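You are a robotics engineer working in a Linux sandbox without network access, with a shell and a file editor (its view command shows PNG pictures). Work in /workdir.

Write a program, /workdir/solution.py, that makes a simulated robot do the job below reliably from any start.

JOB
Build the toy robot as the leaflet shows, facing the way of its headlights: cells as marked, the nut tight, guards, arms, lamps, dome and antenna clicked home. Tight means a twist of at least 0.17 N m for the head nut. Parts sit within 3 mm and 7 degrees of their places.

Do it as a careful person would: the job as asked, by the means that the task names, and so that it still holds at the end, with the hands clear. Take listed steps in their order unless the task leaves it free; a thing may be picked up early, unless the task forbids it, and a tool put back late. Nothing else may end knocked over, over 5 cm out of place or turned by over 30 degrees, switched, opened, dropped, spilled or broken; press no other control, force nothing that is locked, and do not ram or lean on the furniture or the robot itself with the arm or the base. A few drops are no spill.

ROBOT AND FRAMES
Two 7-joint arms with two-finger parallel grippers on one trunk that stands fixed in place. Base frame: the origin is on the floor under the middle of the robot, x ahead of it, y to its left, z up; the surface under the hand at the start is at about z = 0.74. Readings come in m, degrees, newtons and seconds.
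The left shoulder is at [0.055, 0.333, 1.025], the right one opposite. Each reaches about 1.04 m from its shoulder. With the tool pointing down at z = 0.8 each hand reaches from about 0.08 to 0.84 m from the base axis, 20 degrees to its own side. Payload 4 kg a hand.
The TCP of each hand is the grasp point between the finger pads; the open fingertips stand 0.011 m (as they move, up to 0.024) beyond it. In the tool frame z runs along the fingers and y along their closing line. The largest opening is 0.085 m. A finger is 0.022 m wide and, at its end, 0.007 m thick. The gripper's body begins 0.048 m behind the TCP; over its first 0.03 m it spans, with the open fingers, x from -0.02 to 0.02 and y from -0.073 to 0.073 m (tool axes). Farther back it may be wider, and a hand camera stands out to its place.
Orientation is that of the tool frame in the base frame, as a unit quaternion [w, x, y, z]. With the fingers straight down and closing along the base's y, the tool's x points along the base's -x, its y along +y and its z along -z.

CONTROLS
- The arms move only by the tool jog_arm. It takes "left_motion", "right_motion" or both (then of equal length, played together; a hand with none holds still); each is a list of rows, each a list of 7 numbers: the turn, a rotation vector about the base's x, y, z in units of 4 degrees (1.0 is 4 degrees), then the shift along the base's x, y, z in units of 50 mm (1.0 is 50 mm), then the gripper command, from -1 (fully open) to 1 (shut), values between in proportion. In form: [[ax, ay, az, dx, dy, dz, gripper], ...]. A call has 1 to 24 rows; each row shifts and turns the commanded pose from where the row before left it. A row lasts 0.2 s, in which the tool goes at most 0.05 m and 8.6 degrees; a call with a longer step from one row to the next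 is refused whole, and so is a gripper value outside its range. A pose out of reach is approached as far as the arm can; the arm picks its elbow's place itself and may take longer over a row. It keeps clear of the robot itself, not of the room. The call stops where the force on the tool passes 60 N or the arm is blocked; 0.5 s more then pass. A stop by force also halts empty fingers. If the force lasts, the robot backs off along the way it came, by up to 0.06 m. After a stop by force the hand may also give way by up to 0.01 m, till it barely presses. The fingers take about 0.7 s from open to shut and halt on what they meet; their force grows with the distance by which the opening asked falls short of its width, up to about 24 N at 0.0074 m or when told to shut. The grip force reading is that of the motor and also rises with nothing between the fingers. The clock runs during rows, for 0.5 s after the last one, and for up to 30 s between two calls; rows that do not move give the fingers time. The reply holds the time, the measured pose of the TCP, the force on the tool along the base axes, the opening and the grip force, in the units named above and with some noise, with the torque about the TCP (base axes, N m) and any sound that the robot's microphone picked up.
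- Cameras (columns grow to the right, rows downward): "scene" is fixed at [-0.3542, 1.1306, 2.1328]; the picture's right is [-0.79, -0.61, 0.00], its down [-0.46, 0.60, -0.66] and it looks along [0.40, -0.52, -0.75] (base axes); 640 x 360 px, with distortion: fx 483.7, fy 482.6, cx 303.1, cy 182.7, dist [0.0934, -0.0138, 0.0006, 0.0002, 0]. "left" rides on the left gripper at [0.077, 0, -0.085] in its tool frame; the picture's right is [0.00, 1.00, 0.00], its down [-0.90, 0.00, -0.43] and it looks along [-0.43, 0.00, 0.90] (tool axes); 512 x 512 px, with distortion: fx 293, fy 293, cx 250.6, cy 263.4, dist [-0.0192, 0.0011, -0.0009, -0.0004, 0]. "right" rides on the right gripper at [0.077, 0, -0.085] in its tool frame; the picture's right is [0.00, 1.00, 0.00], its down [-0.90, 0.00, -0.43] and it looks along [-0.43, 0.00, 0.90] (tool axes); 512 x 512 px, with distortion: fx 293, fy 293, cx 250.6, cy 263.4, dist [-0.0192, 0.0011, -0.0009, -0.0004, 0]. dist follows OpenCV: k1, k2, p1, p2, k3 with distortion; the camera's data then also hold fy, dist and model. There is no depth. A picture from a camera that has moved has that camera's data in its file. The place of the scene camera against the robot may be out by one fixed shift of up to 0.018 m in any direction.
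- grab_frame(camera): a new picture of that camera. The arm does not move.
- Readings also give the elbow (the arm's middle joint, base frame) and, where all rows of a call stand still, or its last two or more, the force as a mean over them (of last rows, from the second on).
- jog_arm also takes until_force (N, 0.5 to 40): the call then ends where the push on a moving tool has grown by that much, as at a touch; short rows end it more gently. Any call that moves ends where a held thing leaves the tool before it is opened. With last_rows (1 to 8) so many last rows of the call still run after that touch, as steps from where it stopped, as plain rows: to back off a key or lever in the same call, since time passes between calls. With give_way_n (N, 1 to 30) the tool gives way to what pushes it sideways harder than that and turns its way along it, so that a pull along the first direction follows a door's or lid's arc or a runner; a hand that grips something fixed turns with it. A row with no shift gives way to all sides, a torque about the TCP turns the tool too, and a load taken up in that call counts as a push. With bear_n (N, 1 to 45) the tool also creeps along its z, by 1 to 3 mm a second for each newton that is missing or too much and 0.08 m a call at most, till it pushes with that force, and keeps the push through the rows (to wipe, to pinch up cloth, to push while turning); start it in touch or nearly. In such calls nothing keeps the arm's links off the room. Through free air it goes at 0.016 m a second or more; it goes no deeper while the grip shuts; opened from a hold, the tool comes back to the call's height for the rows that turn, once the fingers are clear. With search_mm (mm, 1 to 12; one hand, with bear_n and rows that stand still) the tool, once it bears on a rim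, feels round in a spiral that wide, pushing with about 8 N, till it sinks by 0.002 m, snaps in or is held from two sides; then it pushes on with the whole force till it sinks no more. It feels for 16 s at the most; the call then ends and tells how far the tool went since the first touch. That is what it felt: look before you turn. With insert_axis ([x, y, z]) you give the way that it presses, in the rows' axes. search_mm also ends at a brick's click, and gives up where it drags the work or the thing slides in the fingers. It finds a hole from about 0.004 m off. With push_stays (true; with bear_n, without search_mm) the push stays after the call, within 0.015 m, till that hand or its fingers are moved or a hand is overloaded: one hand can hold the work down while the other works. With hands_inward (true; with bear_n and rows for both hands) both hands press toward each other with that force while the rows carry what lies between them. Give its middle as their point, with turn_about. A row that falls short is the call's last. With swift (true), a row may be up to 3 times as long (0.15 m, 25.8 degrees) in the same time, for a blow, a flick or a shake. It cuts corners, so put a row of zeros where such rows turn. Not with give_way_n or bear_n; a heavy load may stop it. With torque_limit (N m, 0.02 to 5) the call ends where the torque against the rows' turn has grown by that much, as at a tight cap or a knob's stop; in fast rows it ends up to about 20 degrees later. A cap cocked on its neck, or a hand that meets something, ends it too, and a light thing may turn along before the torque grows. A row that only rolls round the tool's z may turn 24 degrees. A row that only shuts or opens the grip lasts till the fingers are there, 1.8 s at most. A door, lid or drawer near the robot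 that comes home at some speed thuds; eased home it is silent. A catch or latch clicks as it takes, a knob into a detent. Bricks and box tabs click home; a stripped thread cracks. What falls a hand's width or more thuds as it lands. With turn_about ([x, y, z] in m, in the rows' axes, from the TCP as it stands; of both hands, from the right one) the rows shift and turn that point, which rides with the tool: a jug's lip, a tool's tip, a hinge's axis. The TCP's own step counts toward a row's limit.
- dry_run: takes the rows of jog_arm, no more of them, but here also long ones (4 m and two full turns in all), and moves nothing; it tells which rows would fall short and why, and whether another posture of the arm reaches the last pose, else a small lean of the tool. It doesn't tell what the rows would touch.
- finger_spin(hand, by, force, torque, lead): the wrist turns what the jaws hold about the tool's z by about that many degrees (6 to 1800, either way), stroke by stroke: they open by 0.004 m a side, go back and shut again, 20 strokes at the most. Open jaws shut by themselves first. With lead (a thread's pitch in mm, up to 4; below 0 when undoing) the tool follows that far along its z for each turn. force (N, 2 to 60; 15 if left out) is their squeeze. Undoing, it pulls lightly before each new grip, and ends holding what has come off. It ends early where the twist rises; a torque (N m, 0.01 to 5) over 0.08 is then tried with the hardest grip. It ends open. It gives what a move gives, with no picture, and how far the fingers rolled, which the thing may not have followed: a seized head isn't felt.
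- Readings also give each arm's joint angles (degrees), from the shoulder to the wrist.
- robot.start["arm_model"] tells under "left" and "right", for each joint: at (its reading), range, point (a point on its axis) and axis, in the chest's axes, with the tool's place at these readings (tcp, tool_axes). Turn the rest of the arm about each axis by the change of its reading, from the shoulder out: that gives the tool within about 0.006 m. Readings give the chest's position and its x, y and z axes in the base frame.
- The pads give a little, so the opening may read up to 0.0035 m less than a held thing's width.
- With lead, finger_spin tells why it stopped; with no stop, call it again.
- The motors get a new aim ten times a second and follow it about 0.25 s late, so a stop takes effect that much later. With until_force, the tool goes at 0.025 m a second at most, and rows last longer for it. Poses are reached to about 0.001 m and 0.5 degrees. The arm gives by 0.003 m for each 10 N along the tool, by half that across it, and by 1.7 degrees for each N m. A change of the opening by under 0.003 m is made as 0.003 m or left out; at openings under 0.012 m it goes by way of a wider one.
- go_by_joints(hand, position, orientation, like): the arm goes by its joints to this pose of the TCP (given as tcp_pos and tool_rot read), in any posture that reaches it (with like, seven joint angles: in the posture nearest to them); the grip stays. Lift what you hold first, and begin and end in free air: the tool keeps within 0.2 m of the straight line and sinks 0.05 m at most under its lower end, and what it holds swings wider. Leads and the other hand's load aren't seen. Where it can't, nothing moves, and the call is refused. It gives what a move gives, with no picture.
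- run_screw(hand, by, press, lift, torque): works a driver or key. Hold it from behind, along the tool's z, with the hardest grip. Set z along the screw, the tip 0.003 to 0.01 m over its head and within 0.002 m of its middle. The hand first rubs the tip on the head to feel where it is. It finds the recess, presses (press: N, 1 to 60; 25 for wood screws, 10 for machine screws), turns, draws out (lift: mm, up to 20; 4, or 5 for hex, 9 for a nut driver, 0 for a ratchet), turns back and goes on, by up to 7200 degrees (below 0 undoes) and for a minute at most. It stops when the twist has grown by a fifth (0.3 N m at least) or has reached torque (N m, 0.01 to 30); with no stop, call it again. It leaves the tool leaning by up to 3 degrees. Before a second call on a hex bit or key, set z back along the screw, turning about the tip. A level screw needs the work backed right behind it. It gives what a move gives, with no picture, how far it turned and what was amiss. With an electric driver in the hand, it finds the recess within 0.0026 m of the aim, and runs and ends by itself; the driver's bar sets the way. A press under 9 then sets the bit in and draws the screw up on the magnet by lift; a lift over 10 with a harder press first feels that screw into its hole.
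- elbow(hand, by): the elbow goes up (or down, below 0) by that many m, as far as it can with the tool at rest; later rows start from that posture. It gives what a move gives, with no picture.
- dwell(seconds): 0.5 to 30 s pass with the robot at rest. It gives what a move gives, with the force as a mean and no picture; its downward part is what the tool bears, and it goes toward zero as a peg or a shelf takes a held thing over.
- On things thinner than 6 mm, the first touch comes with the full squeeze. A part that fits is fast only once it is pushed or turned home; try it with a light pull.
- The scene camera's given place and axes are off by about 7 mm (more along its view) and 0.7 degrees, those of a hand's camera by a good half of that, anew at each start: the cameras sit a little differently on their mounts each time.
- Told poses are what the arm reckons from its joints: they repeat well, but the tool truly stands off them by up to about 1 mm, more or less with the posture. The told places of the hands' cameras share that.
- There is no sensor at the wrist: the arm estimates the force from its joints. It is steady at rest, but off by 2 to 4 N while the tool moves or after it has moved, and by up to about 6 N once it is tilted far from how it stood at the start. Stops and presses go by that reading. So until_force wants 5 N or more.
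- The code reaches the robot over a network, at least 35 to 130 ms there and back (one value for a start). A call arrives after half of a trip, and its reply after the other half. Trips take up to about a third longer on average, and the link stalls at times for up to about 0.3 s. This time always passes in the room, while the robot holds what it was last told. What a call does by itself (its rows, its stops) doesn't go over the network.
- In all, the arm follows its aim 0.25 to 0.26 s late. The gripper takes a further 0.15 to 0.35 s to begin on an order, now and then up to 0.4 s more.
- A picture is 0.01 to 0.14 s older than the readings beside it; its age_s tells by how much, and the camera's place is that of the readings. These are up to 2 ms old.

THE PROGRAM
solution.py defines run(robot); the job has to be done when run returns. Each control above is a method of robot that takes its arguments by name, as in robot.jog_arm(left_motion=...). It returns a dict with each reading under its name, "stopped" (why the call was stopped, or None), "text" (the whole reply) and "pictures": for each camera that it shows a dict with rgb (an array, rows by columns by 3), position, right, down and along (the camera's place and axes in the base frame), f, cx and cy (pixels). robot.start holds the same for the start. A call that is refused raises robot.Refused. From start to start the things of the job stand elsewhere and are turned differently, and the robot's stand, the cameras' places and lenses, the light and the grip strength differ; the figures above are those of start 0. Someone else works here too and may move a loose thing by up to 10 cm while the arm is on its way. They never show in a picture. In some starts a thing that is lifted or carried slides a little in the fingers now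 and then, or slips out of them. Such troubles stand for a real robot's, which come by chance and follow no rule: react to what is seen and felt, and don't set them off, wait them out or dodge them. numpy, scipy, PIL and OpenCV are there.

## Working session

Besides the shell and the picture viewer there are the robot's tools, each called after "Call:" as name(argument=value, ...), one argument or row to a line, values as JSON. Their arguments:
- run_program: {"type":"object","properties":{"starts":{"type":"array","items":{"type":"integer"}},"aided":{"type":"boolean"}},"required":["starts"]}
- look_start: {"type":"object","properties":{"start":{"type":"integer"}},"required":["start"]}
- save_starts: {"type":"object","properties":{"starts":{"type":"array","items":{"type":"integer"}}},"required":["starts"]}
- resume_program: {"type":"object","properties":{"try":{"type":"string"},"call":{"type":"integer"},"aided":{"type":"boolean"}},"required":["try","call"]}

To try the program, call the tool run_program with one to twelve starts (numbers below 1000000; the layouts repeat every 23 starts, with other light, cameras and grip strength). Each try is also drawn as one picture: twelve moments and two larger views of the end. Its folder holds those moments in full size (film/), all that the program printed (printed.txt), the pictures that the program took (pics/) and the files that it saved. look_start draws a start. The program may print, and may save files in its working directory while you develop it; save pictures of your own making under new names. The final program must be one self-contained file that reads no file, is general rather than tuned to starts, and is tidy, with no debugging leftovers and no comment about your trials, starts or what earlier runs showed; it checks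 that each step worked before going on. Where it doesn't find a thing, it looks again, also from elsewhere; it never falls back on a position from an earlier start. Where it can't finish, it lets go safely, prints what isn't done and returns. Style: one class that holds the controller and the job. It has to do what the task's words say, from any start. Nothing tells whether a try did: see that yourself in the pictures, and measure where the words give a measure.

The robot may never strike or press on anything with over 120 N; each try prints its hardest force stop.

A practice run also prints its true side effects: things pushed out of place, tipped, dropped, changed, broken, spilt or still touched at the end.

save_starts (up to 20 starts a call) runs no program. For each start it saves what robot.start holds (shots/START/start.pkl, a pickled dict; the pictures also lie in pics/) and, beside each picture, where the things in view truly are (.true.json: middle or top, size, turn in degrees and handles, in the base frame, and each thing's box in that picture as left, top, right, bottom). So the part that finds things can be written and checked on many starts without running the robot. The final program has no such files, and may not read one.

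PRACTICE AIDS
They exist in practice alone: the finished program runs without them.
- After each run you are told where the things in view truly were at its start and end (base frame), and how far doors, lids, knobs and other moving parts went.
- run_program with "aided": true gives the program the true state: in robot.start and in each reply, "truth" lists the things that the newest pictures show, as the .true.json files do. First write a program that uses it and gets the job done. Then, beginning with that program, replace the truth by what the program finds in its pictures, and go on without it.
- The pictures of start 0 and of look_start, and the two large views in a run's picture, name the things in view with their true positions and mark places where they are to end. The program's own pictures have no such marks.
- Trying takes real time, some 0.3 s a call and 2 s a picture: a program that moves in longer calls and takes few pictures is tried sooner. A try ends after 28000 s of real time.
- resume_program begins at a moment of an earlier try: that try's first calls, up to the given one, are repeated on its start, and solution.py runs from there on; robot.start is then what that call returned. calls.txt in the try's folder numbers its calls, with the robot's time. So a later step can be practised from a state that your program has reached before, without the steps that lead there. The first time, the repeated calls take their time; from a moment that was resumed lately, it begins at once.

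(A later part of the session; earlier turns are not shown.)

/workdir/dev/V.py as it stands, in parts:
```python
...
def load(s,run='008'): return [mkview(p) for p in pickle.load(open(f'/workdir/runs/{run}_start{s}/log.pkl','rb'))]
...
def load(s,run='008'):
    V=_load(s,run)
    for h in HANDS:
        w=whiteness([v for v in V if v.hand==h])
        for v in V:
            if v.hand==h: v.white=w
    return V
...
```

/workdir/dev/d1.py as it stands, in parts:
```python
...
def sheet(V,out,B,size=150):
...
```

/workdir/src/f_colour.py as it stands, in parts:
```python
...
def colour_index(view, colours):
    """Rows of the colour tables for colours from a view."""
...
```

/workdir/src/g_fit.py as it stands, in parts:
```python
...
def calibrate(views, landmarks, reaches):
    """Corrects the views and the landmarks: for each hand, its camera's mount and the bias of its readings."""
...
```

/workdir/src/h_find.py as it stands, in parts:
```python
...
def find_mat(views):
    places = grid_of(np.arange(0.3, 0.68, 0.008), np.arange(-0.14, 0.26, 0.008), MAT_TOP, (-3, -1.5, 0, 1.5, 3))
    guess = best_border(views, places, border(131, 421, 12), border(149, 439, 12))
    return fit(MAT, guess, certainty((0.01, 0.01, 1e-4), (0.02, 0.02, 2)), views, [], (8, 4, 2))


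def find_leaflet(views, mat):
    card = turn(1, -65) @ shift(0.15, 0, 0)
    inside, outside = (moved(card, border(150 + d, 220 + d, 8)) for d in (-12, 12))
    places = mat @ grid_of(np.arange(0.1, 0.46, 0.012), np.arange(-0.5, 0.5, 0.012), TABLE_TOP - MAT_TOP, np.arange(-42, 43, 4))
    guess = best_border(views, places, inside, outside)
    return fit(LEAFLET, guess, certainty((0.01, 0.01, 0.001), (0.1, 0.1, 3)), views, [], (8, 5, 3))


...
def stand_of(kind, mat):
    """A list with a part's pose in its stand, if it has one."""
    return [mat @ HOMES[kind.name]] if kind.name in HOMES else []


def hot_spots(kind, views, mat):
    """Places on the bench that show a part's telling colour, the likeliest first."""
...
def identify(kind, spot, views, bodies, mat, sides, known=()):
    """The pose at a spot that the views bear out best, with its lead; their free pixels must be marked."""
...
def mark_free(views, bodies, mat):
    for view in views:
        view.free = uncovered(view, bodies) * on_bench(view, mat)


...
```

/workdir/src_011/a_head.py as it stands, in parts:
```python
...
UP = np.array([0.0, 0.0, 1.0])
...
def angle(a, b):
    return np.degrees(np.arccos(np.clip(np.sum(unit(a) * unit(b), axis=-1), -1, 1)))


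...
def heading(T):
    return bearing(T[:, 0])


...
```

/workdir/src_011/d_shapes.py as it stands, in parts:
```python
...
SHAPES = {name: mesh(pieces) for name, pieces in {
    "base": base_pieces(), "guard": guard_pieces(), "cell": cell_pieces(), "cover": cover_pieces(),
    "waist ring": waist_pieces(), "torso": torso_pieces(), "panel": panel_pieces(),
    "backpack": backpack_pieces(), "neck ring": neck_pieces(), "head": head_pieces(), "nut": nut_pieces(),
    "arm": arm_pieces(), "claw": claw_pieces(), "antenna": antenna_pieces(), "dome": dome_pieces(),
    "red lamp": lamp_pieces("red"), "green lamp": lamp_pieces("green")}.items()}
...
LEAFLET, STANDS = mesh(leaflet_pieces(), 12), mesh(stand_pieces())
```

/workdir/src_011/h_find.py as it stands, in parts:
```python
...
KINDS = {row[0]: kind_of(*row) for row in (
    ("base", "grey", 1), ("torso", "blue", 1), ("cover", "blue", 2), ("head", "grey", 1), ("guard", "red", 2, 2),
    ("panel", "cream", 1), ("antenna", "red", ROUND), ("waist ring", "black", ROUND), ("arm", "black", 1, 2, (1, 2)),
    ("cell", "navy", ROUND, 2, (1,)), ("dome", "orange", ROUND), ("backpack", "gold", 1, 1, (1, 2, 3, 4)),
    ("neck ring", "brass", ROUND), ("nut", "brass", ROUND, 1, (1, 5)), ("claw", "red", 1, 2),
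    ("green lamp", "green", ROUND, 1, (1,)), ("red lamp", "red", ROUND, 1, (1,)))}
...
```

```bash
cd /workdir; cat src/h_find.py
```

```text
# ---------------------------------------------------------------- finding things on the bench

SIDES = [np.eye(4), turn(0, 90), turn(0, -90), turn(1, 90), turn(1, -90), turn(0, 180)]
ROUND = 24


def come_to_rest(shape, side):
    """The orientation into which a shape falls from one of its sides."""
    tips = turn(2, np.arange(0, 360, 30)) @ turn(1, 1) @ turn(2, -np.arange(0, 360, 30))
    for _ in range(40):
        tries = np.r_[[side], tips @ side]
        side = tries[np.argmin(np.max(tries[:, 2, :3] @ (shape.middle - shape.corners).T, axis=1) + 3e-5 * (np.arange(13) > 0))]
    return side


def kind_of(name, key, spins, common, rare, count=1, reversible=False):
    """A part's telling material, how many turns about z leave it the same, which of the SIDES it often lies on and
    which after a fall, and whether it is the same upside down."""
    shape = SHAPES[name]
    rests = [come_to_rest(shape, SIDES[int(k)]) for k in common + rare]
    return Record(name=name, shape=shape, key=MATERIAL[key], spins=spins, count=count, sides=rests, common=rests[:len(common)] or rests,
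                  reversal=shift(2 * shape.centre[2] * UP) @ SIDES[5] if reversible else np.eye(4))


KINDS = {row[0]: kind_of(*row) for row in (
    ("base", "grey", 1, "0", ""), ("torso", "blue", 1, "0", "135"), ("cover", "blue", 2, "0", "135"), ("head", "grey", 1, "0", "35"),
    ("guard", "red", 2, "0", "15", 2), ("panel", "cream", 1, "", "4"), ("antenna", "red", ROUND, "", "1"),
    ("waist ring", "black", ROUND, "0", "1", 1, True), ("arm", "black", 1, "012", "35", 2), ("cell", "navy", ROUND, "01", "5", 2),
    ("dome", "orange", ROUND, "0", "15"), ("backpack", "gold", 1, "0134", ""), ("neck ring", "brass", ROUND, "0", "1", 1, True),
    ("nut", "brass", ROUND, "015", ""), ("claw", "red", 1, "0", "134", 2, True),
    ("green lamp", "green", ROUND, "01", ""), ("red lamp", "red", ROUND, "01", ""))}
# Turns that leave a part's outline the same, but not its face.
TWINS = {**dict.fromkeys(("base", "torso", "head", "panel"), turn(2, 180)), "backpack": shift(0, 0, 0.05) @ turn(0, 180)}
HOMES = {"panel": shift(np.r_[PANEL_SLOT, 0] * MM) @ turn(2, 180), "antenna": shift(np.r_[ANTENNA_BLOCK, 0] * MM)}
BENCH = np.array([(-0.183, -0.61), (0.34, 0.58)])


def lookup(view, points, table):
    """The entries of a picture-sized table under world points; zero out of view."""
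    pixels, depth = project(view, points)
    pixels[depth < 0.02] = -9
    return cv2.remap(table, np.clip(pixels, -9, 999).astype(np.float32), None, cv2.INTER_NEAREST)


def uncovered(view, bodies):
    """The pixels that show neither the fingers nor one of the bodies."""
    size = view.image.shape[1::-1]
    free = render(view, list(bodies) + [(view.fingers, view.tool)], np.r_[0, 0, size], 2).face < 0
    return cv2.erode(cv2.resize(free.astype(np.float32), size, interpolation=cv2.INTER_NEAREST), np.ones((3, 3)))


def on_bench(view, mat):
    """The pixels that look at the part of the table where things may lie."""
    size = view.image.shape[1::-1]
    pixels = np.stack(np.meshgrid(np.arange(1.5, size[0], 4), np.arange(1.5, size[1], 4)), axis=-1)
    local = moved(inverse(mat), at_height(view, pixels, TABLE_TOP))[..., :2]
    return cv2.resize(np.float32(np.all((local > BENCH[0]) & (local < BENCH[1]), axis=-1)), size)


def best_border(views, places, inside, outside):
    """The place that has wood on the outside of a border and none on its inside."""
    score = np.zeros(len(places))
    for view in views:
        wood = (cv2.blur(COLOUR_FITS[view.tones, MATERIAL["wood"]], (3, 3)) + 1) * uncovered(view, [])
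        for k in range(0, len(places), 4000):
            within, beyond = (lookup(view, moved(places[k:k + 4000], side), wood) for side in (inside, outside))
            score[k:k + 4000] += np.sum((beyond - within) * (within * beyond > 0), axis=1)
    return places[np.argmax(score)]


def grid_of(xs, ys, z, yaws):
    x, y, yaw = np.reshape(np.meshgrid(xs, ys, yaws), (3, -1))
    places = turn(2, yaw)
    places[:, :3, 3] = np.c_[x, y, np.full(len(x), z)]
    return places


def border(half_x, half_y, count):
    """Points along a rectangle's four sides."""
    corners = oblong(half_x, half_y)
    points = np.linspace(corners, np.roll(corners, -1, axis=0), count + 2)[1:-1].reshape(-1, 2)
    return np.c_[points, np.zeros(len(points))] * MM


def find_mat(views):
    places = grid_of(np.arange(0.3, 0.68, 0.008), np.arange(-0.14, 0.26, 0.008), MAT_TOP, (-3, -1.5, 0, 1.5, 3))
    guess = best_border(views, places, border(131, 421, 12), border(149, 439, 12))
    return fit(MAT, guess, certainty((0.01, 0.01, 1e-4), (0.02, 0.02, 2)), views, [], (8, 4, 2))


def find_leaflet(views, mat):
    card = turn(1, -65) @ shift(0.15, 0, 0)
    inside, outside = (moved(card, border(150 + d, 220 + d, 8)) for d in (-12, 12))
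    places = mat @ grid_of(np.arange(0.1, 0.46, 0.012), np.arange(-0.5, 0.5, 0.012), TABLE_TOP - MAT_TOP, np.arange(-42, 43, 4))
    guess = best_border(views, places, inside, outside)
    return fit(LEAFLET, guess, certainty((0.01, 0.01, 0.001), (0.1, 0.1, 3)), views, [], (8, 5, 3))


def floor_under(mat, points):
    local = moved(inverse(mat), points)
    return np.where(np.all(np.abs(local[..., :2]) < np.multiply(MAT_HALF, MM), axis=-1), MAT_TOP, TABLE_TOP)


def standing(shape, orientation, spot):
    """A shape in the given orientation with its middle over a spot and its lowest point on it."""
    R = orientation[:3, :3]
    return pose(spot - np.r_[(R @ shape.middle)[:2], np.min(shape.corners @ R[2])], R)


def settled(shape, T, mat):
    """The pose in which a part comes to rest below T, and how sure that makes it; over the mat's edge it tips."""
    middle = moved(T, shape.middle)
    local = moved(inverse(mat), middle)
    beyond = np.abs(local[:2]) - np.multiply(MAT_HALF, MM)
    edge = mat @ turn(2, 90 * np.argmax(beyond) + 180 * (local[np.argmax(beyond)] < 0))
    tips = np.arange(0, 33, 2) if -2 * MM < beyond.max() < shape.radius else np.zeros(1)
    tipped = shift(middle) @ edge @ turn(1, tips) @ inverse(edge)
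    tipped[:, :3, 3] = middle
    tipped = tipped @ shift(-middle) @ T
    points = moved(tipped, shape.cloud)
    lift = np.max(floor_under(mat, points) - points[..., 2], axis=1)
    best = np.argmin(lift + 1e-5 * tips)
    level = np.ptp(floor_under(mat, points[best] + 2 * MM * np.sign(points[best] - middle))) == 0
    prior = certainty((0.01, 0.01, 3e-4), (1.0, 1.0, 20)) if level else certainty((0.01, 0.01, 0.003), (4, 10, 20), edge)
    return shift(0, 0, lift[best]) @ tipped[best], prior


def stand_of(kind, mat):
    """A list with a part's pose in its stand, if it has one."""
    return [mat @ HOMES[kind.name]] if kind.name in HOMES else []


def hot_spots(kind, views, mat):
    """Places on the bench that show a part's telling colour, the likeliest first."""
    shape, step = kind.shape, 4 * MM
    x, y = np.meshgrid(*[np.arange(*ends, step) for ends in BENCH.T])
    points = moved(mat, np.stack([x, y, np.full(x.shape, min(abs(shape.middle[2]), 0.03) + 2 * MM)], axis=-1))
    heat = sum(lookup(v, points, np.maximum(COLOUR_ODDS[v.tones, kind.key] - 1, 0) * v.free) for v in views)
    heat = heat / np.maximum(sum(lookup(v, points, v.free) for v in views), 1)
    size = min(shape.radius, 0.06) / step
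    heat = cv2.GaussianBlur(heat, (0, 0), 0.45 * size)
    peaks = (heat == ndimage.maximum_filter(heat, int(1.5 * size))) & (heat > 0.08 * heat.max() + 0.01)
    return points[peaks][np.argsort(-heat[peaks])]


def guesses_at(kind, spot, views, mat, sides):
    """A part on each side and in each heading, slid about a spot to where its colours suit best; best first."""
    shape = kind.shape
    size = min(shape.radius, 0.075)
    scale, half, slide = size / 15, 22, 12
    offsets = np.moveaxis(np.mgrid[-half - slide:half + slide + 1, -half - slide:half + slide + 1], 0, -1)
    points = spot + scale * np.stack([offsets[..., 1], -offsets[..., 0], 0 * offsets[..., 0]], axis=-1)
    merit = lambda v: lookup(v, points[half:-half, half:-half], v.free).mean() / np.linalg.norm(v.camera[:3, 3] - spot) ** 2
    layers = []
    for view in sorted(views, key=merit)[-2:]:
        eye = view.camera[:3, 3]
        overhead = Record(camera=pose(eye, turn(0, 180)), focal=np.full(2, (eye[2] - spot[2]) / scale),
                          centre=half + (eye - spot)[:2] * (1, -1) / scale)
        odds = {m: lookup(view, points, COLOUR_ODDS[view.tones, m] * view.free) for m in np.unique(shape.materials)}
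        layers.append((overhead, odds))
    guesses = []
    for side in sides:
        for yaw in np.arange(0, 360 / (kind.spins if abs(side[2, 2]) > 0.9 else 1), 15):
            T = standing(shape, turn(2, yaw) @ side, np.r_[spot[:2], floor_under(mat, spot)])
            score = 0
            for overhead, odds in layers:
                drawn = render(overhead, [(shape, T)], np.array([0, 0, 2 * half + 1, 2 * half + 1]))
                materials = drawn.materials[drawn.face]
                score = score + sum(cv2.matchTemplate(odds[m], np.float32(materials == m), cv2.TM_CCORR) for m in odds)
            row, column = np.unravel_index(np.argmax(score), score.shape)
            guesses.append((score.max(), shift((column - slide) * scale, (slide - row) * scale, 0) @ T))
    return [T for _, T in sorted(guesses, key=lambda guess: -guess[0])]


def difference(kind, A, B):
    """The angle between two poses of a part, where turns that leave it the same don't count."""
    spins = kind.spins
    if spins == ROUND:
        return angle(A[:3, 2], B[:3, 2])
    return min(apart(A @ turn(2, 360 * k / spins), B)[1] for k in range(spins))


def contrast(views, shape, T, rivals, bodies):
    """The colour evidence for and against a shape at T, from the pixels that would differ with the rivals in its stead."""
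    gains = [np.zeros(0)]
    for view in views:
        box = window(view, shape, T, 4)
        if box is not None:
            others = bystanders(view, shape, T, bodies) + [(view.fingers, view.tool)]
            this, that = (drawn.materials[drawn.face] for drawn in (render(view, some + others, box) for some in ([(shape, T)], rivals)))
            patch = np.s_[box[1]:box[3], box[0]:box[2]]
            differ = ndimage.binary_erosion(this != that, np.ones((2, 2))) & (view.image[patch].max(2) < 250)
            fits = COLOUR_FITS[view.tones[patch][differ]]
            fits[:, MATERIAL["other"]] = np.maximum(fits[:, MATERIAL["mat"]], fits[:, MATERIAL["wood"]])
            gains.append(fits[np.arange(len(fits)), this[differ]] - fits[np.arange(len(fits)), that[differ]])
    gains = np.concatenate(gains)
    return gains[gains > 0].sum(), -gains[gains < 0].sum()


def judged(shape, guess, prior, views, bodies, reaches=(7, 4, 2.5, 1.5), start=None):
    """A fit with its colour evidence, its score in log odds, and its merit, which is near 1 for a true find."""
    found = fit(shape, guess, prior, views, bodies, reaches, start)
    pro, contra = contrast(found.views, shape, found.T, [], bodies)
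    strayed = offset(found.T, guess)
    found.share, found.evidence = (pro + 1) / (pro + contra + 2), pro + contra
    found.score = found.support + 0.15 * (pro - contra) - strayed @ prior @ strayed / 2
    found.merit = (found.match + found.share) / 1.2 - 0.5
    return found


def lead_of(best, rivals):
    """How far a score is ahead of its rivals, in units of what chance makes of it; it is plain beyond 1."""
    return (best.score - max(rival.score for rival in rivals)) / np.sqrt(2 * abs(best.score) + 20)


def socket_proof(T, views):
    """Evidence that the backpack's socket, a dark spot, is at the end where T has it."""
    total = 0.0
    for view, (sign, end) in itertools.product(views, ((1, T), (-1, T @ TWINS["backpack"]))):
        spots = moved(end, np.c_[np.r_[circle(1.5, 6), np.zeros((1, 2)), circle(6.5, 8)], np.full(15, 50)] * MM)
        to_eye = view.camera[:3, 3] - spots[6]
        size = view.focal[0] * 6.4 * MM * (end[:3, 2] @ to_eye) / (to_eye @ to_eye)
        grey = lookup(view, spots[None], np.float32(view.image.sum(2)) * view.free)[0]
        if size > 2 and grey.min() > 0:
            total += sign * np.clip(0.78 - grey[:7].min() / np.median(grey[7:]), -0.2, 0.3) * (size - 2) * 2
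    return total


def twin_proof(kind, T, views, bodies):
    """Evidence that a part is as at T, not as its twin; it is plain beyond 1 or -1."""
    if kind.name == "backpack":
        return socket_proof(T, views)
    return np.subtract(*contrast(views, kind.shape, T, [(kind.shape, T @ TWINS[kind.name])], bodies)) / 150


def identify(kind, spot, views, bodies, mat, sides, known=()):
    """The pose at a spot that the views bear out best, with its lead; their free pixels must be marked."""
    twin = TWINS.get(kind.name, kind.reversal)
    differs = lambda A, B: min(difference(kind, A, B), difference(kind, A @ twin, B)) > 30
    homes = [home for home in stand_of(kind, mat) if np.linalg.norm((home[:3, 3] - spot)[:2]) < 0.03]
    stood = lambda T: (pose(np.r_[T[:2, 3], MAT_TOP], T), certainty((0.002, 0.002, 0.0006), (3, 3, 2)))
    judge = lambda T: judged(kind.shape, *(stood(T) if homes and T[2, 2] > 0.9 else settled(kind.shape, T, mat)), views, bodies)
    guesses, rivals = guesses_at(kind, spot, views, mat, sides), []
    for k, T in enumerate(guesses):
        new_side = all(angle(T[2, :3], other[2, :3]) > 30 for other in rivals)
        if all(differs(T, other) for other in rivals) and (new_side or len(rivals) < 4 and k < 40):
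            rivals.append(T)
    fits = [judge(T) for T in [*known, *homes, *rivals]]
    best = max(fits, key=lambda found: found.score)
    pivot = shift(moved(best.T, kind.shape.centre))
    fits += [judge(pivot @ turn(2, yaw) @ inverse(pivot) @ best.T) for yaw in (0, -12, 12, 180)]
    best = max(fits, key=lambda found: found.score)
    lead = lead_of(best, [Record(score=0)] + [found for found in fits if differs(found.T, best.T)])
    if kind.name in TWINS:
        proof = twin_proof(kind, best.T, best.views, bodies)
        best, lead = judge(best.T @ twin) if proof < 0 else best, min(lead, abs(proof))
    elif best.T[2, 2] < -0.5:
        best.T = best.T @ twin
    best.lead = lead
    return best


def in_fingers(shape, hold, width, view, bodies, doubt):
    """The pose of a held part that a view bears out best. It may have slid; the farther it would have swung, the
    poorer the fit must be, and the plainer the lead."""
    local = moved(inverse(hold), shape.cloud)
    outside = np.maximum(np.abs(local[:, ::2] - (0, finger_tip(width) - 18 * MM)) - (11 * MM, 18 * MM), 0).sum(1)
    gap = outside - np.abs(local[:, 1])
    pivot = view.tool @ shift(local[gap < gap.min() + 1.5 * MM].mean(0) * (1, 0, 1))
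    guess = view.tool @ inverse(hold)
    lever, fall = pivot[:3, 3] - guess[:3, 3], np.degrees(np.arctan2(-view.tool[2, 0], -view.tool[2, 2]))

    def tried(across, along, swung, swings, slides, ways=(0,)):
        fits = []
        for way, swing, slide in itertools.product(ways, swings, slides):
            frame = pivot @ turn(1, way)
            start = frame @ shift(slide * MM * UP) @ turn(1, swing) @ inverse(frame) @ guess
            prior = certainty((across * MM, 0.25 * MM, along * MM), (1, swung, 1), frame, lever)
            fits.append(judged(shape, guess, prior, [view], bodies, start=start))
        return max(fits, key=lambda found: found.score)

    best = tried(0.8, 1.0, 2, (0,), (0,))
    for good, lead, *search_for in ((np.inf, 0.6, 1.0, 4, 2.5, (0,), (-4, 0, 4, 8), (0, fall)[:1 + (abs(fall) > 15)]),
                                    (np.inf if doubt else 0.85, 1.0, 3, 4, 12, (0, -8, 8, -18, 18), (0, -4, 5)),
                                    (0.7, 2.5, 4, 5, 40, (-30, 30, -45, 45, -62, 62, -80, 80), (0, -4, 5))):
        if best.merit < good and lead_of(other := tried(*search_for), [best]) > lead:
            best = other
    return best


def on_seat(shape, seat, depth, play, views, bodies):
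    """The pose at or over a seat that the views bear out best, whether that is home, and the lead of that answer."""
    fits = []
    for up in np.r_[np.arange(0, min(depth + 3 * MM, 0.024), 4 * MM), np.arange(0.024, depth + 3 * MM, 7 * MM)]:
        if up < 0.024 or max(found.merit for found in fits) < 0.85:
            fits.append(judged(shape, shift(up * UP) @ seat, certainty((0.0007, 0.0007, 0.002), (2, 2, 3)), views, bodies, (4, 2.5, 1.5)))
            fits[-1].home = np.all(np.less(apart(fits[-1].T, seat), (play, 5)))
    best = max(fits, key=lambda found: found.score)
    best.lead = lead_of(best, [Record(score=0)] + [found for found in fits if found.home != best.home])
    return best


def mark_free(views, bodies, mat):
    for view in views:
        view.free = uncovered(view, bodies) * on_bench(view, mat)


def search(kind, views, bodies, mat, sides):
    """The best find of a part anywhere on the bench, among what the bodies leave uncovered."""
    mark_free(views, bodies, mat)
    best = Record(merit=0, lead=0)
    for spot in [home[:3, 3] for home in stand_of(kind, mat)] + list(hot_spots(kind, views, mat)[:5]):
        if best.merit < 0.85:
            best = max(best, identify(kind, spot, views, bodies, mat, sides), key=lambda found: found.merit)
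    return best
```

```bash
cd /workdir/dev; cat > d2.py <<'E'
from d1 import *
for s in map(int,sys.argv[1:]):
    V=load(s,'008')
    for v in V: v.tones=colour_index(v,v.image).astype(np.int32)
    calibrate(V,[],(28,20,12,6,3))
    mat=find_mat(V); lf=find_leaflet(V,mat.T)
    old=pickle.load(open(f'det{s}.pkl','rb'))[2]
    B=[(LEAFLET,lf.T),(STANDS,mat.T)]+[(SHAPES[o.name],o.T) for o in old if o.name in('base','torso','cover','head','guard')]
    mark_free(V,B,mat.T); ims=[]
    for name in ('panel','antenna'):
        k=KINDS[name]; o=[o for o in old if o.name==name][0]
        print(s,name,'old',o.T[:3,3],heading(o.T),'home',stand_of(k,mat.T)[0][:3,3],heading(stand_of(k,mat.T)[0]))
        for spot in [h[:3,3] for h in stand_of(k,mat.T)]+list(hot_spots(k,V,mat.T)[:3]):
            f=identify(k,spot,V,B,mat.T,k.common)
            print('   ',spot,f.T[:3,3],'up %.0f merit %.2f match %.2f share %.2f score %.0f ev %.0f lead %.1f'%(angle(f.T[:3,2],UP),f.merit,f.match,f.share,f.score,f.evidence,f.lead))
            f.name=name; ims+=sheet(V,[f],B,200)
    cv2.imwrite('/workdir/view/a.png',np.vstack([np.hstack((ims+[ims[0]*0]*8)[i:i+4]) for i in (0,4)])[:,:,::-1])
E
./py d2.py 6
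```

```text
6 panel old [0.2728 0.3005 0.7482] 179.82539397195904 home [0.2729 0.2993 0.7478] 179.94172159835523
    [0.2729 0.2993 0.7478] [0.2744 0.301  0.7487] up 1 merit 0.79 match 0.66 share 0.89 score 461 ev 2197 lead 1.2
    [0.6671 0.4568 0.7781] [0.6873 0.4598 0.7427] up 88 merit 0.97 match 0.78 share 0.98 score 239 ev 1256 lead 0.2
    [0.655  0.3929 0.7781] [0.6743 0.3986 0.7425] up 89 merit 1.00 match 0.80 share 0.99 score 276 ev 1347 lead 1.2
    [0.6667 0.1208 0.7781] [0.6649 0.1188 0.7422] up 77 merit 0.91 match 0.71 share 0.99 score 270 ev 1316 lead 1.1
6 antenna old [ 0.3064 -0.2458  0.7478] -0.17112194874606454 home [ 0.3074 -0.2458  0.7477] -0.058278401644769384
    [ 0.3074 -0.2458  0.7477] [ 0.3077 -0.2471  0.7481] up 0 merit 1.07 match 0.92 share 0.97 score 193 ev 353 lead 8.7
    [ 0.2985 -0.1028  0.7797] [ 0.2337 -0.0518  0.7495] up 85 merit -0.08 match 0.25 share 0.26 score -220 ev 690 lead -10.2
    [0.2786 0.0012 0.7798] [ 0.1981 -0.0107  0.7528] up 89 merit 0.01 match 0.25 share 0.36 score -225 ev 868 lead -10.4
    [0.2391 0.4773 0.7798] [0.1839 0.5596 0.7456] up 84 merit 0.23 match 0.28 share 0.59 score -75 ev 241 lead -5.8
```

View /workdir/view/a.png

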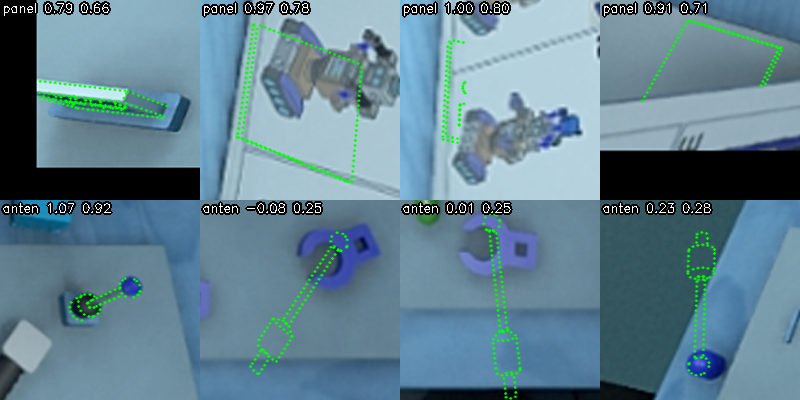

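```bash
cd /workdir; cat src/g_fit.py; sed -n 1,200p src/d_shapes.py
```

```text
# ---------------------------------------------------------------- fitting shapes to edges

PLAY = np.array([1, 1, 1, 2, 2, 2])  # a camera's shift (m) and turn (rad) for each metre of its slack


def bystanders(view, shape, T, bodies):
    """Those of the bodies, and the fingers, that may hide a shape or lie right behind it."""
    eye = view.camera[:3, 3]
    centre = moved(T, shape.centre) - eye
    spread = lambda radius, to: np.degrees(np.arcsin(min(1.0, radius / np.linalg.norm(to))))
    near = []
    for other, place in list(bodies) + [(view.fingers, view.tool)]:
        to = moved(place, other.centre) - eye
        if other is not shape or place is not T:
            if angle(centre, to) < spread(shape.radius, centre) + spread(other.radius, to):
                near.append((other, place))
    return near


def edge_places(view, edge, pixels, reach):
    """Where the picture has an edge across from each outline point, and how far to trust it."""
    steps = np.arange(-reach - 2.5, reach + 2.6, 0.5)
    along = edge.normal[:, ::-1] * (1, -1)
    grid = pixels[:, None] + steps[:, None] * edge.normal[:, None]
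    profile = sum(cv2.remap(view.image, (grid + k * along[:, None]).astype(np.float32), None, cv2.INTER_CUBIC,
                            borderMode=cv2.BORDER_REPLICATE).astype(np.float32) for k in (-1, 0, 1)) / 3
    slope = np.linalg.norm(profile[:, 6:-2] - profile[:, 2:-6], axis=2) / 2
    low, here, high = slope[:, :-2], slope[:, 1:-1], slope[:, 2:]
    first, second = (colour_index(view, side) for side in (profile[:, :-10], profile[:, 10:]))
    a, b = edge.materials[:, :1], edge.materials[:, 1:]
    suits = COLOUR_FITS[first, a] * COLOUR_FITS[second, b]
    suits = suits * np.where(a == b, 0.5, 1 - 0.8 * np.maximum(COLOUR_FITS[first, b] * (b > 0), COLOUR_FITS[second, a] * (a > 0)))
    merit = (here >= low) & (here >= high)
    merit = merit * here ** 2 / (here ** 2 + 36) * (0.05 + suits)
    rows = np.arange(len(pixels))
    best = rows, np.argmax(merit * here ** 0.25 * np.exp(-0.5 * (steps[5:-5] / reach) ** 2), axis=1)
    shifts = steps[5:-5][best[1]] + 0.25 * (low - high)[best] / np.minimum((low - 2 * here + high)[best], -1e-6)
    return pixels + np.clip(shifts, -reach - 1, reach + 1)[:, None] * edge.normal, np.minimum(1.0, 2.5 * merit[best])


def sighting(view, shape, T, bodies, reach):
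    """The outline of a shape in a view, matched to the picture's edges."""
    size = view.focal[0] * shape.radius / np.linalg.norm(moved(T, shape.centre) - view.camera[:3, 3])
    edge = outline(view, shape, T, bystanders(view, shape, T, bodies), np.clip(size / 25, 1.2, 3.5))
    if edge is not None:
        edge.found, edge.trust = edge_places(view, edge, project(view, moved(T, edge.points))[0], reach)
    return edge


def misses(view, edge, T):
    """By how many pixels the picture's edges lie off an outline, and how that changes with the pose of the shape,
    with the play of the camera, and with a swelling of the shape."""
    world = moved(T, edge.points)
    pixels, depth = project(view, world)
    slope = np.c_[edge.normal * view.focal, -np.sum(edge.normal * (pixels - view.centre), axis=1)]
    slope = slope / depth[:, None] @ view.camera[:3, :3].T
    camera = np.c_[slope, np.cross(world - view.camera[:3, 3], slope)] * view.slack * PLAY
    swelling = 0.2 * np.diff(np.int8(edge.materials == 0), axis=1)
    miss = np.sum((edge.found - pixels) * edge.normal, axis=1) - swelling[:, 0] * view.play[6]
    return miss, np.c_[slope, np.cross(world - T[:3, 3], slope), camera, swelling]


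def evidence(view, edge, T, reach):
    """Normal equations for nudging T, and the change of the view's play that goes with a nudge."""
    miss, J = misses(view, edge, T)
    weight = edge.trust * np.where(edge.plain, 1.0, 0.4) / (1 + (miss / (0.2 + 0.3 * reach)) ** 2) ** 2
    weight = weight / (0.4 ** 2 * (1 + weight.sum() / 120))
    H, b = J.T @ (J * weight[:, None]), J.T @ (weight * miss)
    coupled = np.linalg.solve(H[6:, 6:] + np.eye(7), np.c_[H[6:, :6], b[6:] - view.play])
    return H[:6, :6] - H[:6, 6:] @ coupled[:, :6], b[:6] - H[:6, 6:] @ coupled[:, 6], coupled


def support(view, edge, T):
    """The log odds that the picture shows an outline; how many of its points show, and how many should."""
    miss = misses(view, edge, T)[0]
    crease = edge.materials[:, 0] == edge.materials[:, 1]
    faint = np.where(crease | ~edge.plain, 0.6, 0.2)
    odds = np.log(faint + (1 - faint) * edge.trust * 5 * np.exp(-0.5 * (miss / 0.6) ** 2))
    weight = np.where(crease, 0.3, 1.0)
    return (odds.sum() * edge.spacing / 2.5 - view.play @ view.play / 2,
            weight @ (np.minimum(1, 2 * edge.trust) * (np.abs(miss) < 1.2)), weight.sum())


def certainty(metres, degrees, frame=None, lever=np.zeros(3)):
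    """The information matrix of spreads along, and about, the axes of a frame at the end of a lever."""
    spread = np.r_[np.broadcast_to(metres, 3), np.radians(np.broadcast_to(degrees, 3))]
    carried = np.eye(6)
    carried[:3, 3:] = np.cross(np.eye(3), lever).T
    carried = carried if frame is None else np.kron(np.eye(2), frame[:3, :3].T) @ carried
    return carried.T @ np.diag(spread ** -2.0) @ carried


def fit(shape, guess, prior, views, bodies, reaches=(5, 3, 2, 1.5), start=None):
    """The pose near the guess that suits the views, with their support and the share of its outline that they match.
    It comes with copies of the views whose cameras have taken up their slack."""
    T, views = guess if start is None else start, [Record(**vars(view)) for view in views]
    for reach in reaches:
        edges = [(view, edge) for view in views if (edge := sighting(view, shape, T, bodies, reach)) is not None]
        for _ in range(3):
            terms = [evidence(view, edge, T, reach) for view, edge in edges]
            H = prior + sum(term[0] for term in terms)
            step = np.linalg.solve(H, prior @ offset(guess, T) + sum(term[1] for term in terms))
            T = nudged(T, step)
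            for (view, _), (_, _, coupled) in zip(edges, terms):
                change = coupled @ np.r_[-step, 1]
                view.play, view.camera = view.play + change, nudged(view.camera, -change[:6] * view.slack * PLAY)
    odds, shown, seen = sum((np.array(support(view, edge, T)) for view, edge in edges), np.zeros(3))
    return Record(T=T, information=H, views=views, support=odds, seen=seen, match=shown / max(seen, 1))


def calibrate(views, landmarks, reaches):
    """Corrects the views and the landmarks: for each hand, its camera's mount and the bias of its readings."""
    hands = {hand: 12 * i for i, hand in enumerate(HANDS)}
    first = 12 * len(HANDS)
    prior = linalg.block_diag(*[certainty(4 * MM, 0.6), certainty(0.6 * MM, 1e-3)] * len(HANDS), *[m.prior for m in landmarks])
    guesses = [mark.T for mark in landmarks]
    mounts = {view.hand: inverse(view.tool) @ view.camera for view in views}
    biases = {view.hand: nudged(np.eye(4), offset(view.tool, view.told)) for view in views}
    for reach in reaches:
        bodies = [(mark.shape, mark.T) for mark in landmarks]
        pairs = [(view, k, sighting(view, *body, bodies, reach)) for view in views for k, body in enumerate(bodies)]
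        pairs += [(view, None, sighting(view, view.fingers, view.tool, [], reach)) for view in views]
        for _ in range(3):
            H, b = prior, prior @ np.concatenate(
                [np.r_[offset(MOUNT, mounts[hand]), offset(np.eye(4), biases[hand])] for hand in HANDS]
                + [offset(guess, mark.T) for guess, mark in zip(guesses, landmarks)])
            for view, k, edge in pairs:
                if edge is None:
                    continue
                T = view.tool if k is None else landmarks[k].T
                more_H, more_b, _ = evidence(view, edge, T, reach)
                link, carried = np.zeros((6, len(b))), np.eye(6)
                carried[:3, 3:] = np.cross(T[:3, 3] - view.camera[:3, 3], np.eye(3))
                link[:, hands[view.hand]:][:, :6] = -carried @ np.kron(np.eye(2), view.tool[:3, :3])
                if k is not None:
                    link[:3, hands[view.hand] + 6:][:, :3] = -np.eye(3)
                    link[:, first + 6 * k:][:, :6] = np.eye(6)
                H, b = H + link.T @ more_H @ link, b + link.T @ more_b
            steps = iter(np.linalg.solve(H, b).reshape(-1, 6))
            for hand in HANDS:
                mounts[hand], biases[hand] = nudged(mounts[hand], next(steps)), nudged(biases[hand], next(steps))
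            for mark in landmarks:
                mark.T = nudged(mark.T, next(steps))
            for view in views:
                view.tool = shift(biases[view.hand][:3, 3]) @ view.told
                view.camera = view.tool @ mounts[view.hand]
    return mounts, {hand: bias[:3, 3] for hand, bias in biases.items()}

PANEL_SLOT, ANTENNA_BLOCK, MAT_HALF = (-105, 160), (-70, -385), (140, 430)


# Each part is drawn as it sits on the finished robot: x to the front, z up, its foot at z = 0.

def bore(radius, bottom, top):
    """The darkness in a narrow hole."""
    return turned("hole", (radius, bottom + 0.1), (radius, top - 0.1), count=12)


def base_pieces():
    deck, bay_y = 40, 23
    bay = oblong(25.75, 13.4)
    hull = oblong(55, 45, 6)
    half = np.concatenate([hull[:10], [(-55, 0), (55, 0)]]) - (0, bay_y)
    side = placed(shift(0, bay_y, 0), stack("grey", (half, 8), (half, deck), (bay, deck), (bay, 28)))
    side += block("grey", (-30, 30), (45, 68), (36, deck))
    rib = (15, 3.9)
    side += placed(shift(0, 57, 0), stack("grey", (oblong(*rib), deck), (oblong(*rib), 46.4),
                                             (oblong(rib[0] - 1, rib[1] - 1), 46.4 + 1.5)))
    track = oblong(64, 18, 17.99, 7) + (0, 18)
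    side += placed(turn(0, 90), prism("black", track, -67.8, -46.4))
    for x in (-45, -15, 15, 45):
        side += placed(shift(x, 67.8, 18) @ turn(0, -90), turned("gold", (13, 0), (13, 0.4), count=16))
    side += placed(shift(55, 26, 25) @ turn(1, 90), turned("glass", *cap(8, 0, 5.8, 3), count=16))
    marks = []
    for s in (1, -1):
        bar = prism("black", oblong(1.95, 8), deck, deck + 0.1)
        cross = prism("red", oblong(1.95, 8), deck, deck + 0.1) + prism("red", oblong(8, 1.95), deck, deck + 0.1)
        marks += placed(shift(41 * s, bay_y * s, 0), bar) + placed(shift(41 * s, -bay_y * s, 0), cross)
    square = oblong(5, 5)
    mast = stack("steel", (square, deck), (square, 206.5), (0.75 * square, 208))
    return mirrored(side) + marks + mast + turned("steel", (3, 208), (3, 218), count=12)


def guard_pieces():
    outline = np.array([(-60, 0), (60, 0), (60, 3), (25, 13), (-25, 13), (-60, 3)])
    return placed(turn(0, 90), prism("red", outline, -11.5, 11.5))


def cell_pieces():
    """The cell stands about its middle, its plus end up."""
    r = 12.8
    pieces = turned("navy", (r, -25), (r, 9.7)) + turned("cream", (r, 9.7), (r, 23))
    return pieces + turned("steel", (3.3, 23), (3.3, 25), count=12)


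def cover_pieces():
    hole, wall, inside = oblong(5.4, 5.4), oblong(33, 43, 5), oblong(31, 41, 3)
    boss = circle(19.8)
    return stack("blue", (hole, 19), (inside, 19), (inside, 0), (wall, 0), (wall, 21), (boss, 21),
                 (boss, 34), (hole, 34), hollow=True)


def waist_pieces():
    r, hole = 22.75, 7.5
    return turned("black", (hole, 0), (r, 0), (r, 17.8), (hole, 17.8), hollow=True, count=32)


def torso_pieces():
    hole, wall = oblong(5.4, 5.4), oblong(23, 39, 5.3)
    top, shelf = 68, 43.8
    side = block("blue", (-11.8, 11.8), (39, 63), (34.8, shelf))
    peg = oblong(4.5, 4.5)
    side += placed(shift(0, 52, 0), stack("grey", (peg, shelf), (peg, 56.2), (0.75 * peg, 56.2 + 2)))
    side += prism("gold", np.array([(17.8, 28), (-4.8, 28 + 7), (-4.8, 28 - 7)]), top, top + 0.1)
    front = [(26.7, 30), 23.2, (8.5, 50)]
    back = [(18.4, 22), 15, (8.5, 50)]
    for s, (wall_y, lip_y, zs) in ((1, front), (-1, back)):
        side += block("blue", (s * 23, s * 30.8), wall_y, zs)
        side += block("blue", (s * 28, s * 30.8), (lip_y, wall_y[0]), zs)
        side += block("blue", (s * 23, s * 30.8), (0, wall_y[0]), (zs[0], zs[0] + 3))
    return stack("blue", (hole, 0), (wall, 0), (wall, top), (hole, top), hollow=True) + mirrored(side)


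def panel_pieces():
    face = placed(shift(2, 0, 0), block("black", (0, 0.1), (-18.5, 18.5), (32.5, 46)))
    for y, material in ((-12.8, "red"), (0, "gold"), (12.8, "green")):
        face += placed(shift(2, y, 23) @ turn(1, 90), turned(material, (4.8, 0), (4.8, 0.1), count=14))
    return block("cream", (-2, 2), (-26, 26), (0, 54.3)) + face


def backpack_pieces():
    """The origin is under the antenna's socket; the flange is ahead."""
    top = 50
    pieces = prism("gold", oblong(10, 18, 4), 0, top)
    return pieces + block("gold", (10, 15), (-13.5, 13.5), (0, top)) + block("gold", (15, 19), (-18, 18), (0, top))


def neck_pieces():
    r, hole = 16.7, 7.5
    return turned("brass", (hole, 0), (r, 0), (r, 12), (hole, 12), hollow=True, count=32)


def head_pieces():
    hole, wall = oblong(5.4, 5.4), oblong(23, 27, 5)
    top, rim, ear = 37.9, 43.8, 23.2
    pieces = stack("grey", (hole, 0), (wall, 0), (wall, top), (hole, top), hollow=True)
    pieces += turned("grey", (14.4, top), (17.3, top), (17.3, rim), (14.4, rim), hollow=True)
    side = block("grey", (-8.8, 8.8), (27, 45), (14, ear))
    side += placed(shift(0, 36.9, 0), turned("steel", (2.6, ear), (2.6, 31.2), count=12))
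    side += block("gold", (23, 23 + 0.2), (4, 17.5), (19.5, 30))
    return pieces + mirrored(side) + block("black", (23, 23 + 0.1), (-22.8, 22.8), (4, 34))


def nut_pieces():
    r, step = 12.3, 3.2
    return turned("brass", (8.7, 0), (8.7, step), (r, step), (r, 17.3)) + bore(3, -0.2, 17.5)


def arm_pieces():
    """The origin is under the shoulder's socket."""
    hole, cube, peg = oblong(4.3, 4.3), oblong(11, 11, 2.8), oblong(3.5, 3.5)
    pieces = stack("grey", (hole, 14), (hole, 0), (cube, 0), (cube, 20.9), (0.72 * cube, 22))
    pieces += placed(shift(0, 0, 10.6) @ turn(1, 90), turned("black", (8.45, 11), (8.45, 53.6), count=16))
    pieces += block("grey", (53.6, 73.5), (-8.9, 8.9), (0.5, 10.1))
    return pieces + placed(shift(64.7, 0, 0), stack("grey", (peg, 10.1), (peg, 21.4), (0.7 * peg, 21.4 + 2)))


def claw_pieces():
    """The origin is under its square hole."""
    hole, wall, top = oblong(3.7, 3.7), oblong(9, 9) + (0, 0), 12
    section = np.array([(8.9, 0, 0), (8.9, 0, top), (16, 0, top), (16, 0, 0)])
    ring = skin([moved(shift(22.3, 0, 0) @ turn(2, a), section) for a in np.linspace(29, 360 - 29, 21)], "red")
    return stack("red", (hole, 0), (wall, 0), (wall, top), (hole, top), hollow=True) + ring


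def antenna_pieces():
    pieces = turned("steel", (2.8, 1.5), (2.8, 13), count=12)
    pieces += turned("black", (6.75, 13), (6.75, 29), (2.3, 32.2), count=16)
    ball = [(5 * np.sin(a), 88 - 5 * np.cos(a)) for a in np.linspace(0.3, 3.0, 7)]
    return pieces + turned("steel", (2, 32.2), (2, 88 - 4), count=12) + turned("red", *ball, count=12)


def dome_pieces():
    return turned("orange", (18.5, 22), (18.5, 0), (20.8, 0), *cap(20.8, 21, 13), count=32)


def lamp_pieces(colour):
    return turned(colour, (7.15, 0), *cap(7.15, 12.4, 6.9, 4), count=16) + bore(2.9, -0.2, 9)


def leaflet_pieces():
    """The card leans back from its foot, which runs along y."""
    return placed(turn(1, 25), block("cream", (0, 2), (-220, 220), (0, 300)))


def stand_pieces():
    """What is fixed on the mat: the panel's slot, the antenna's block and the cells' cradles."""
    slot = stack("wood", *[(o + PANEL_SLOT, z) for o, z in ((oblong(7.5, 32), 0), (oblong(7.5, 32), 14),
                                                             (oblong(2.7, 27), 14), (oblong(2.7, 27), 0.1))])
    cradles = [block("wood", (x - 1.5, x + 1.5), (y - 10, y + 10), (0, 4))[0] for x in (-113, -88) for y in (273, 368)]
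    return slot + cradles + prism("wood", oblong(9, 9) + ANTENNA_BLOCK, 0, 11)


def finger_pieces(opening):
    """The hand in its tool frame; only the faces of the pads are drawn exactly."""
    gap, tip = opening / MM / 2 - 0.3, finger_tip(opening) / MM
    face = oblong(11, 18.75, 2.5, 3) + (0, tip - 18.75)
    pad = placed(turn(0, 90), prism("black", face, -gap - 0.2, -gap) + prism("hand", face, -gap - 6.9, -gap - 0.2))
    back = block("hand", (-9, 9), (gap + 5, gap + 14), (tip - 40, tip - 5))
    links = skin([np.c_[oblong(21, w) + (0, y), np.full(4, z)] for w, y, z in
                  ((32, 44, -90), (16.5, gap + 18.5, tip - 48), (9.7, gap + 10.3, tip - 37))], "hand")
    return mirrored(pad + back + links) + block("hand", (-20, 20), (-40, 40), (-90, -46))


def finger_tip(opening):
    """How far the finger tips stand beyond the TCP."""
    return -0.0329 + np.sqrt(0.05715 ** 2 - (opening / 2 - 0.005) ** 2)


SHAPES = {name: mesh(pieces) for name, pieces in {
    "base": base_pieces(), "guard": guard_pieces(), "cell": cell_pieces(), "cover": cover_pieces(),
    "waist ring": waist_pieces(), "torso": torso_pieces(), "panel": panel_pieces(),
    "backpack": backpack_pieces(), "neck ring": neck_pieces(), "head": head_pieces(), "nut": nut_pieces(),
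    "arm": arm_pieces(), "claw": claw_pieces(), "antenna": antenna_pieces(), "dome": dome_pieces(),
    "red lamp": lamp_pieces("red"), "green lamp": lamp_pieces("green")}.items()}
MAT = mesh(block("mat", (-140, 140), (-430, 430), (-8, 0)), 40)
LEAFLET, STANDS = mesh(leaflet_pieces(), 12), mesh(stand_pieces())
```

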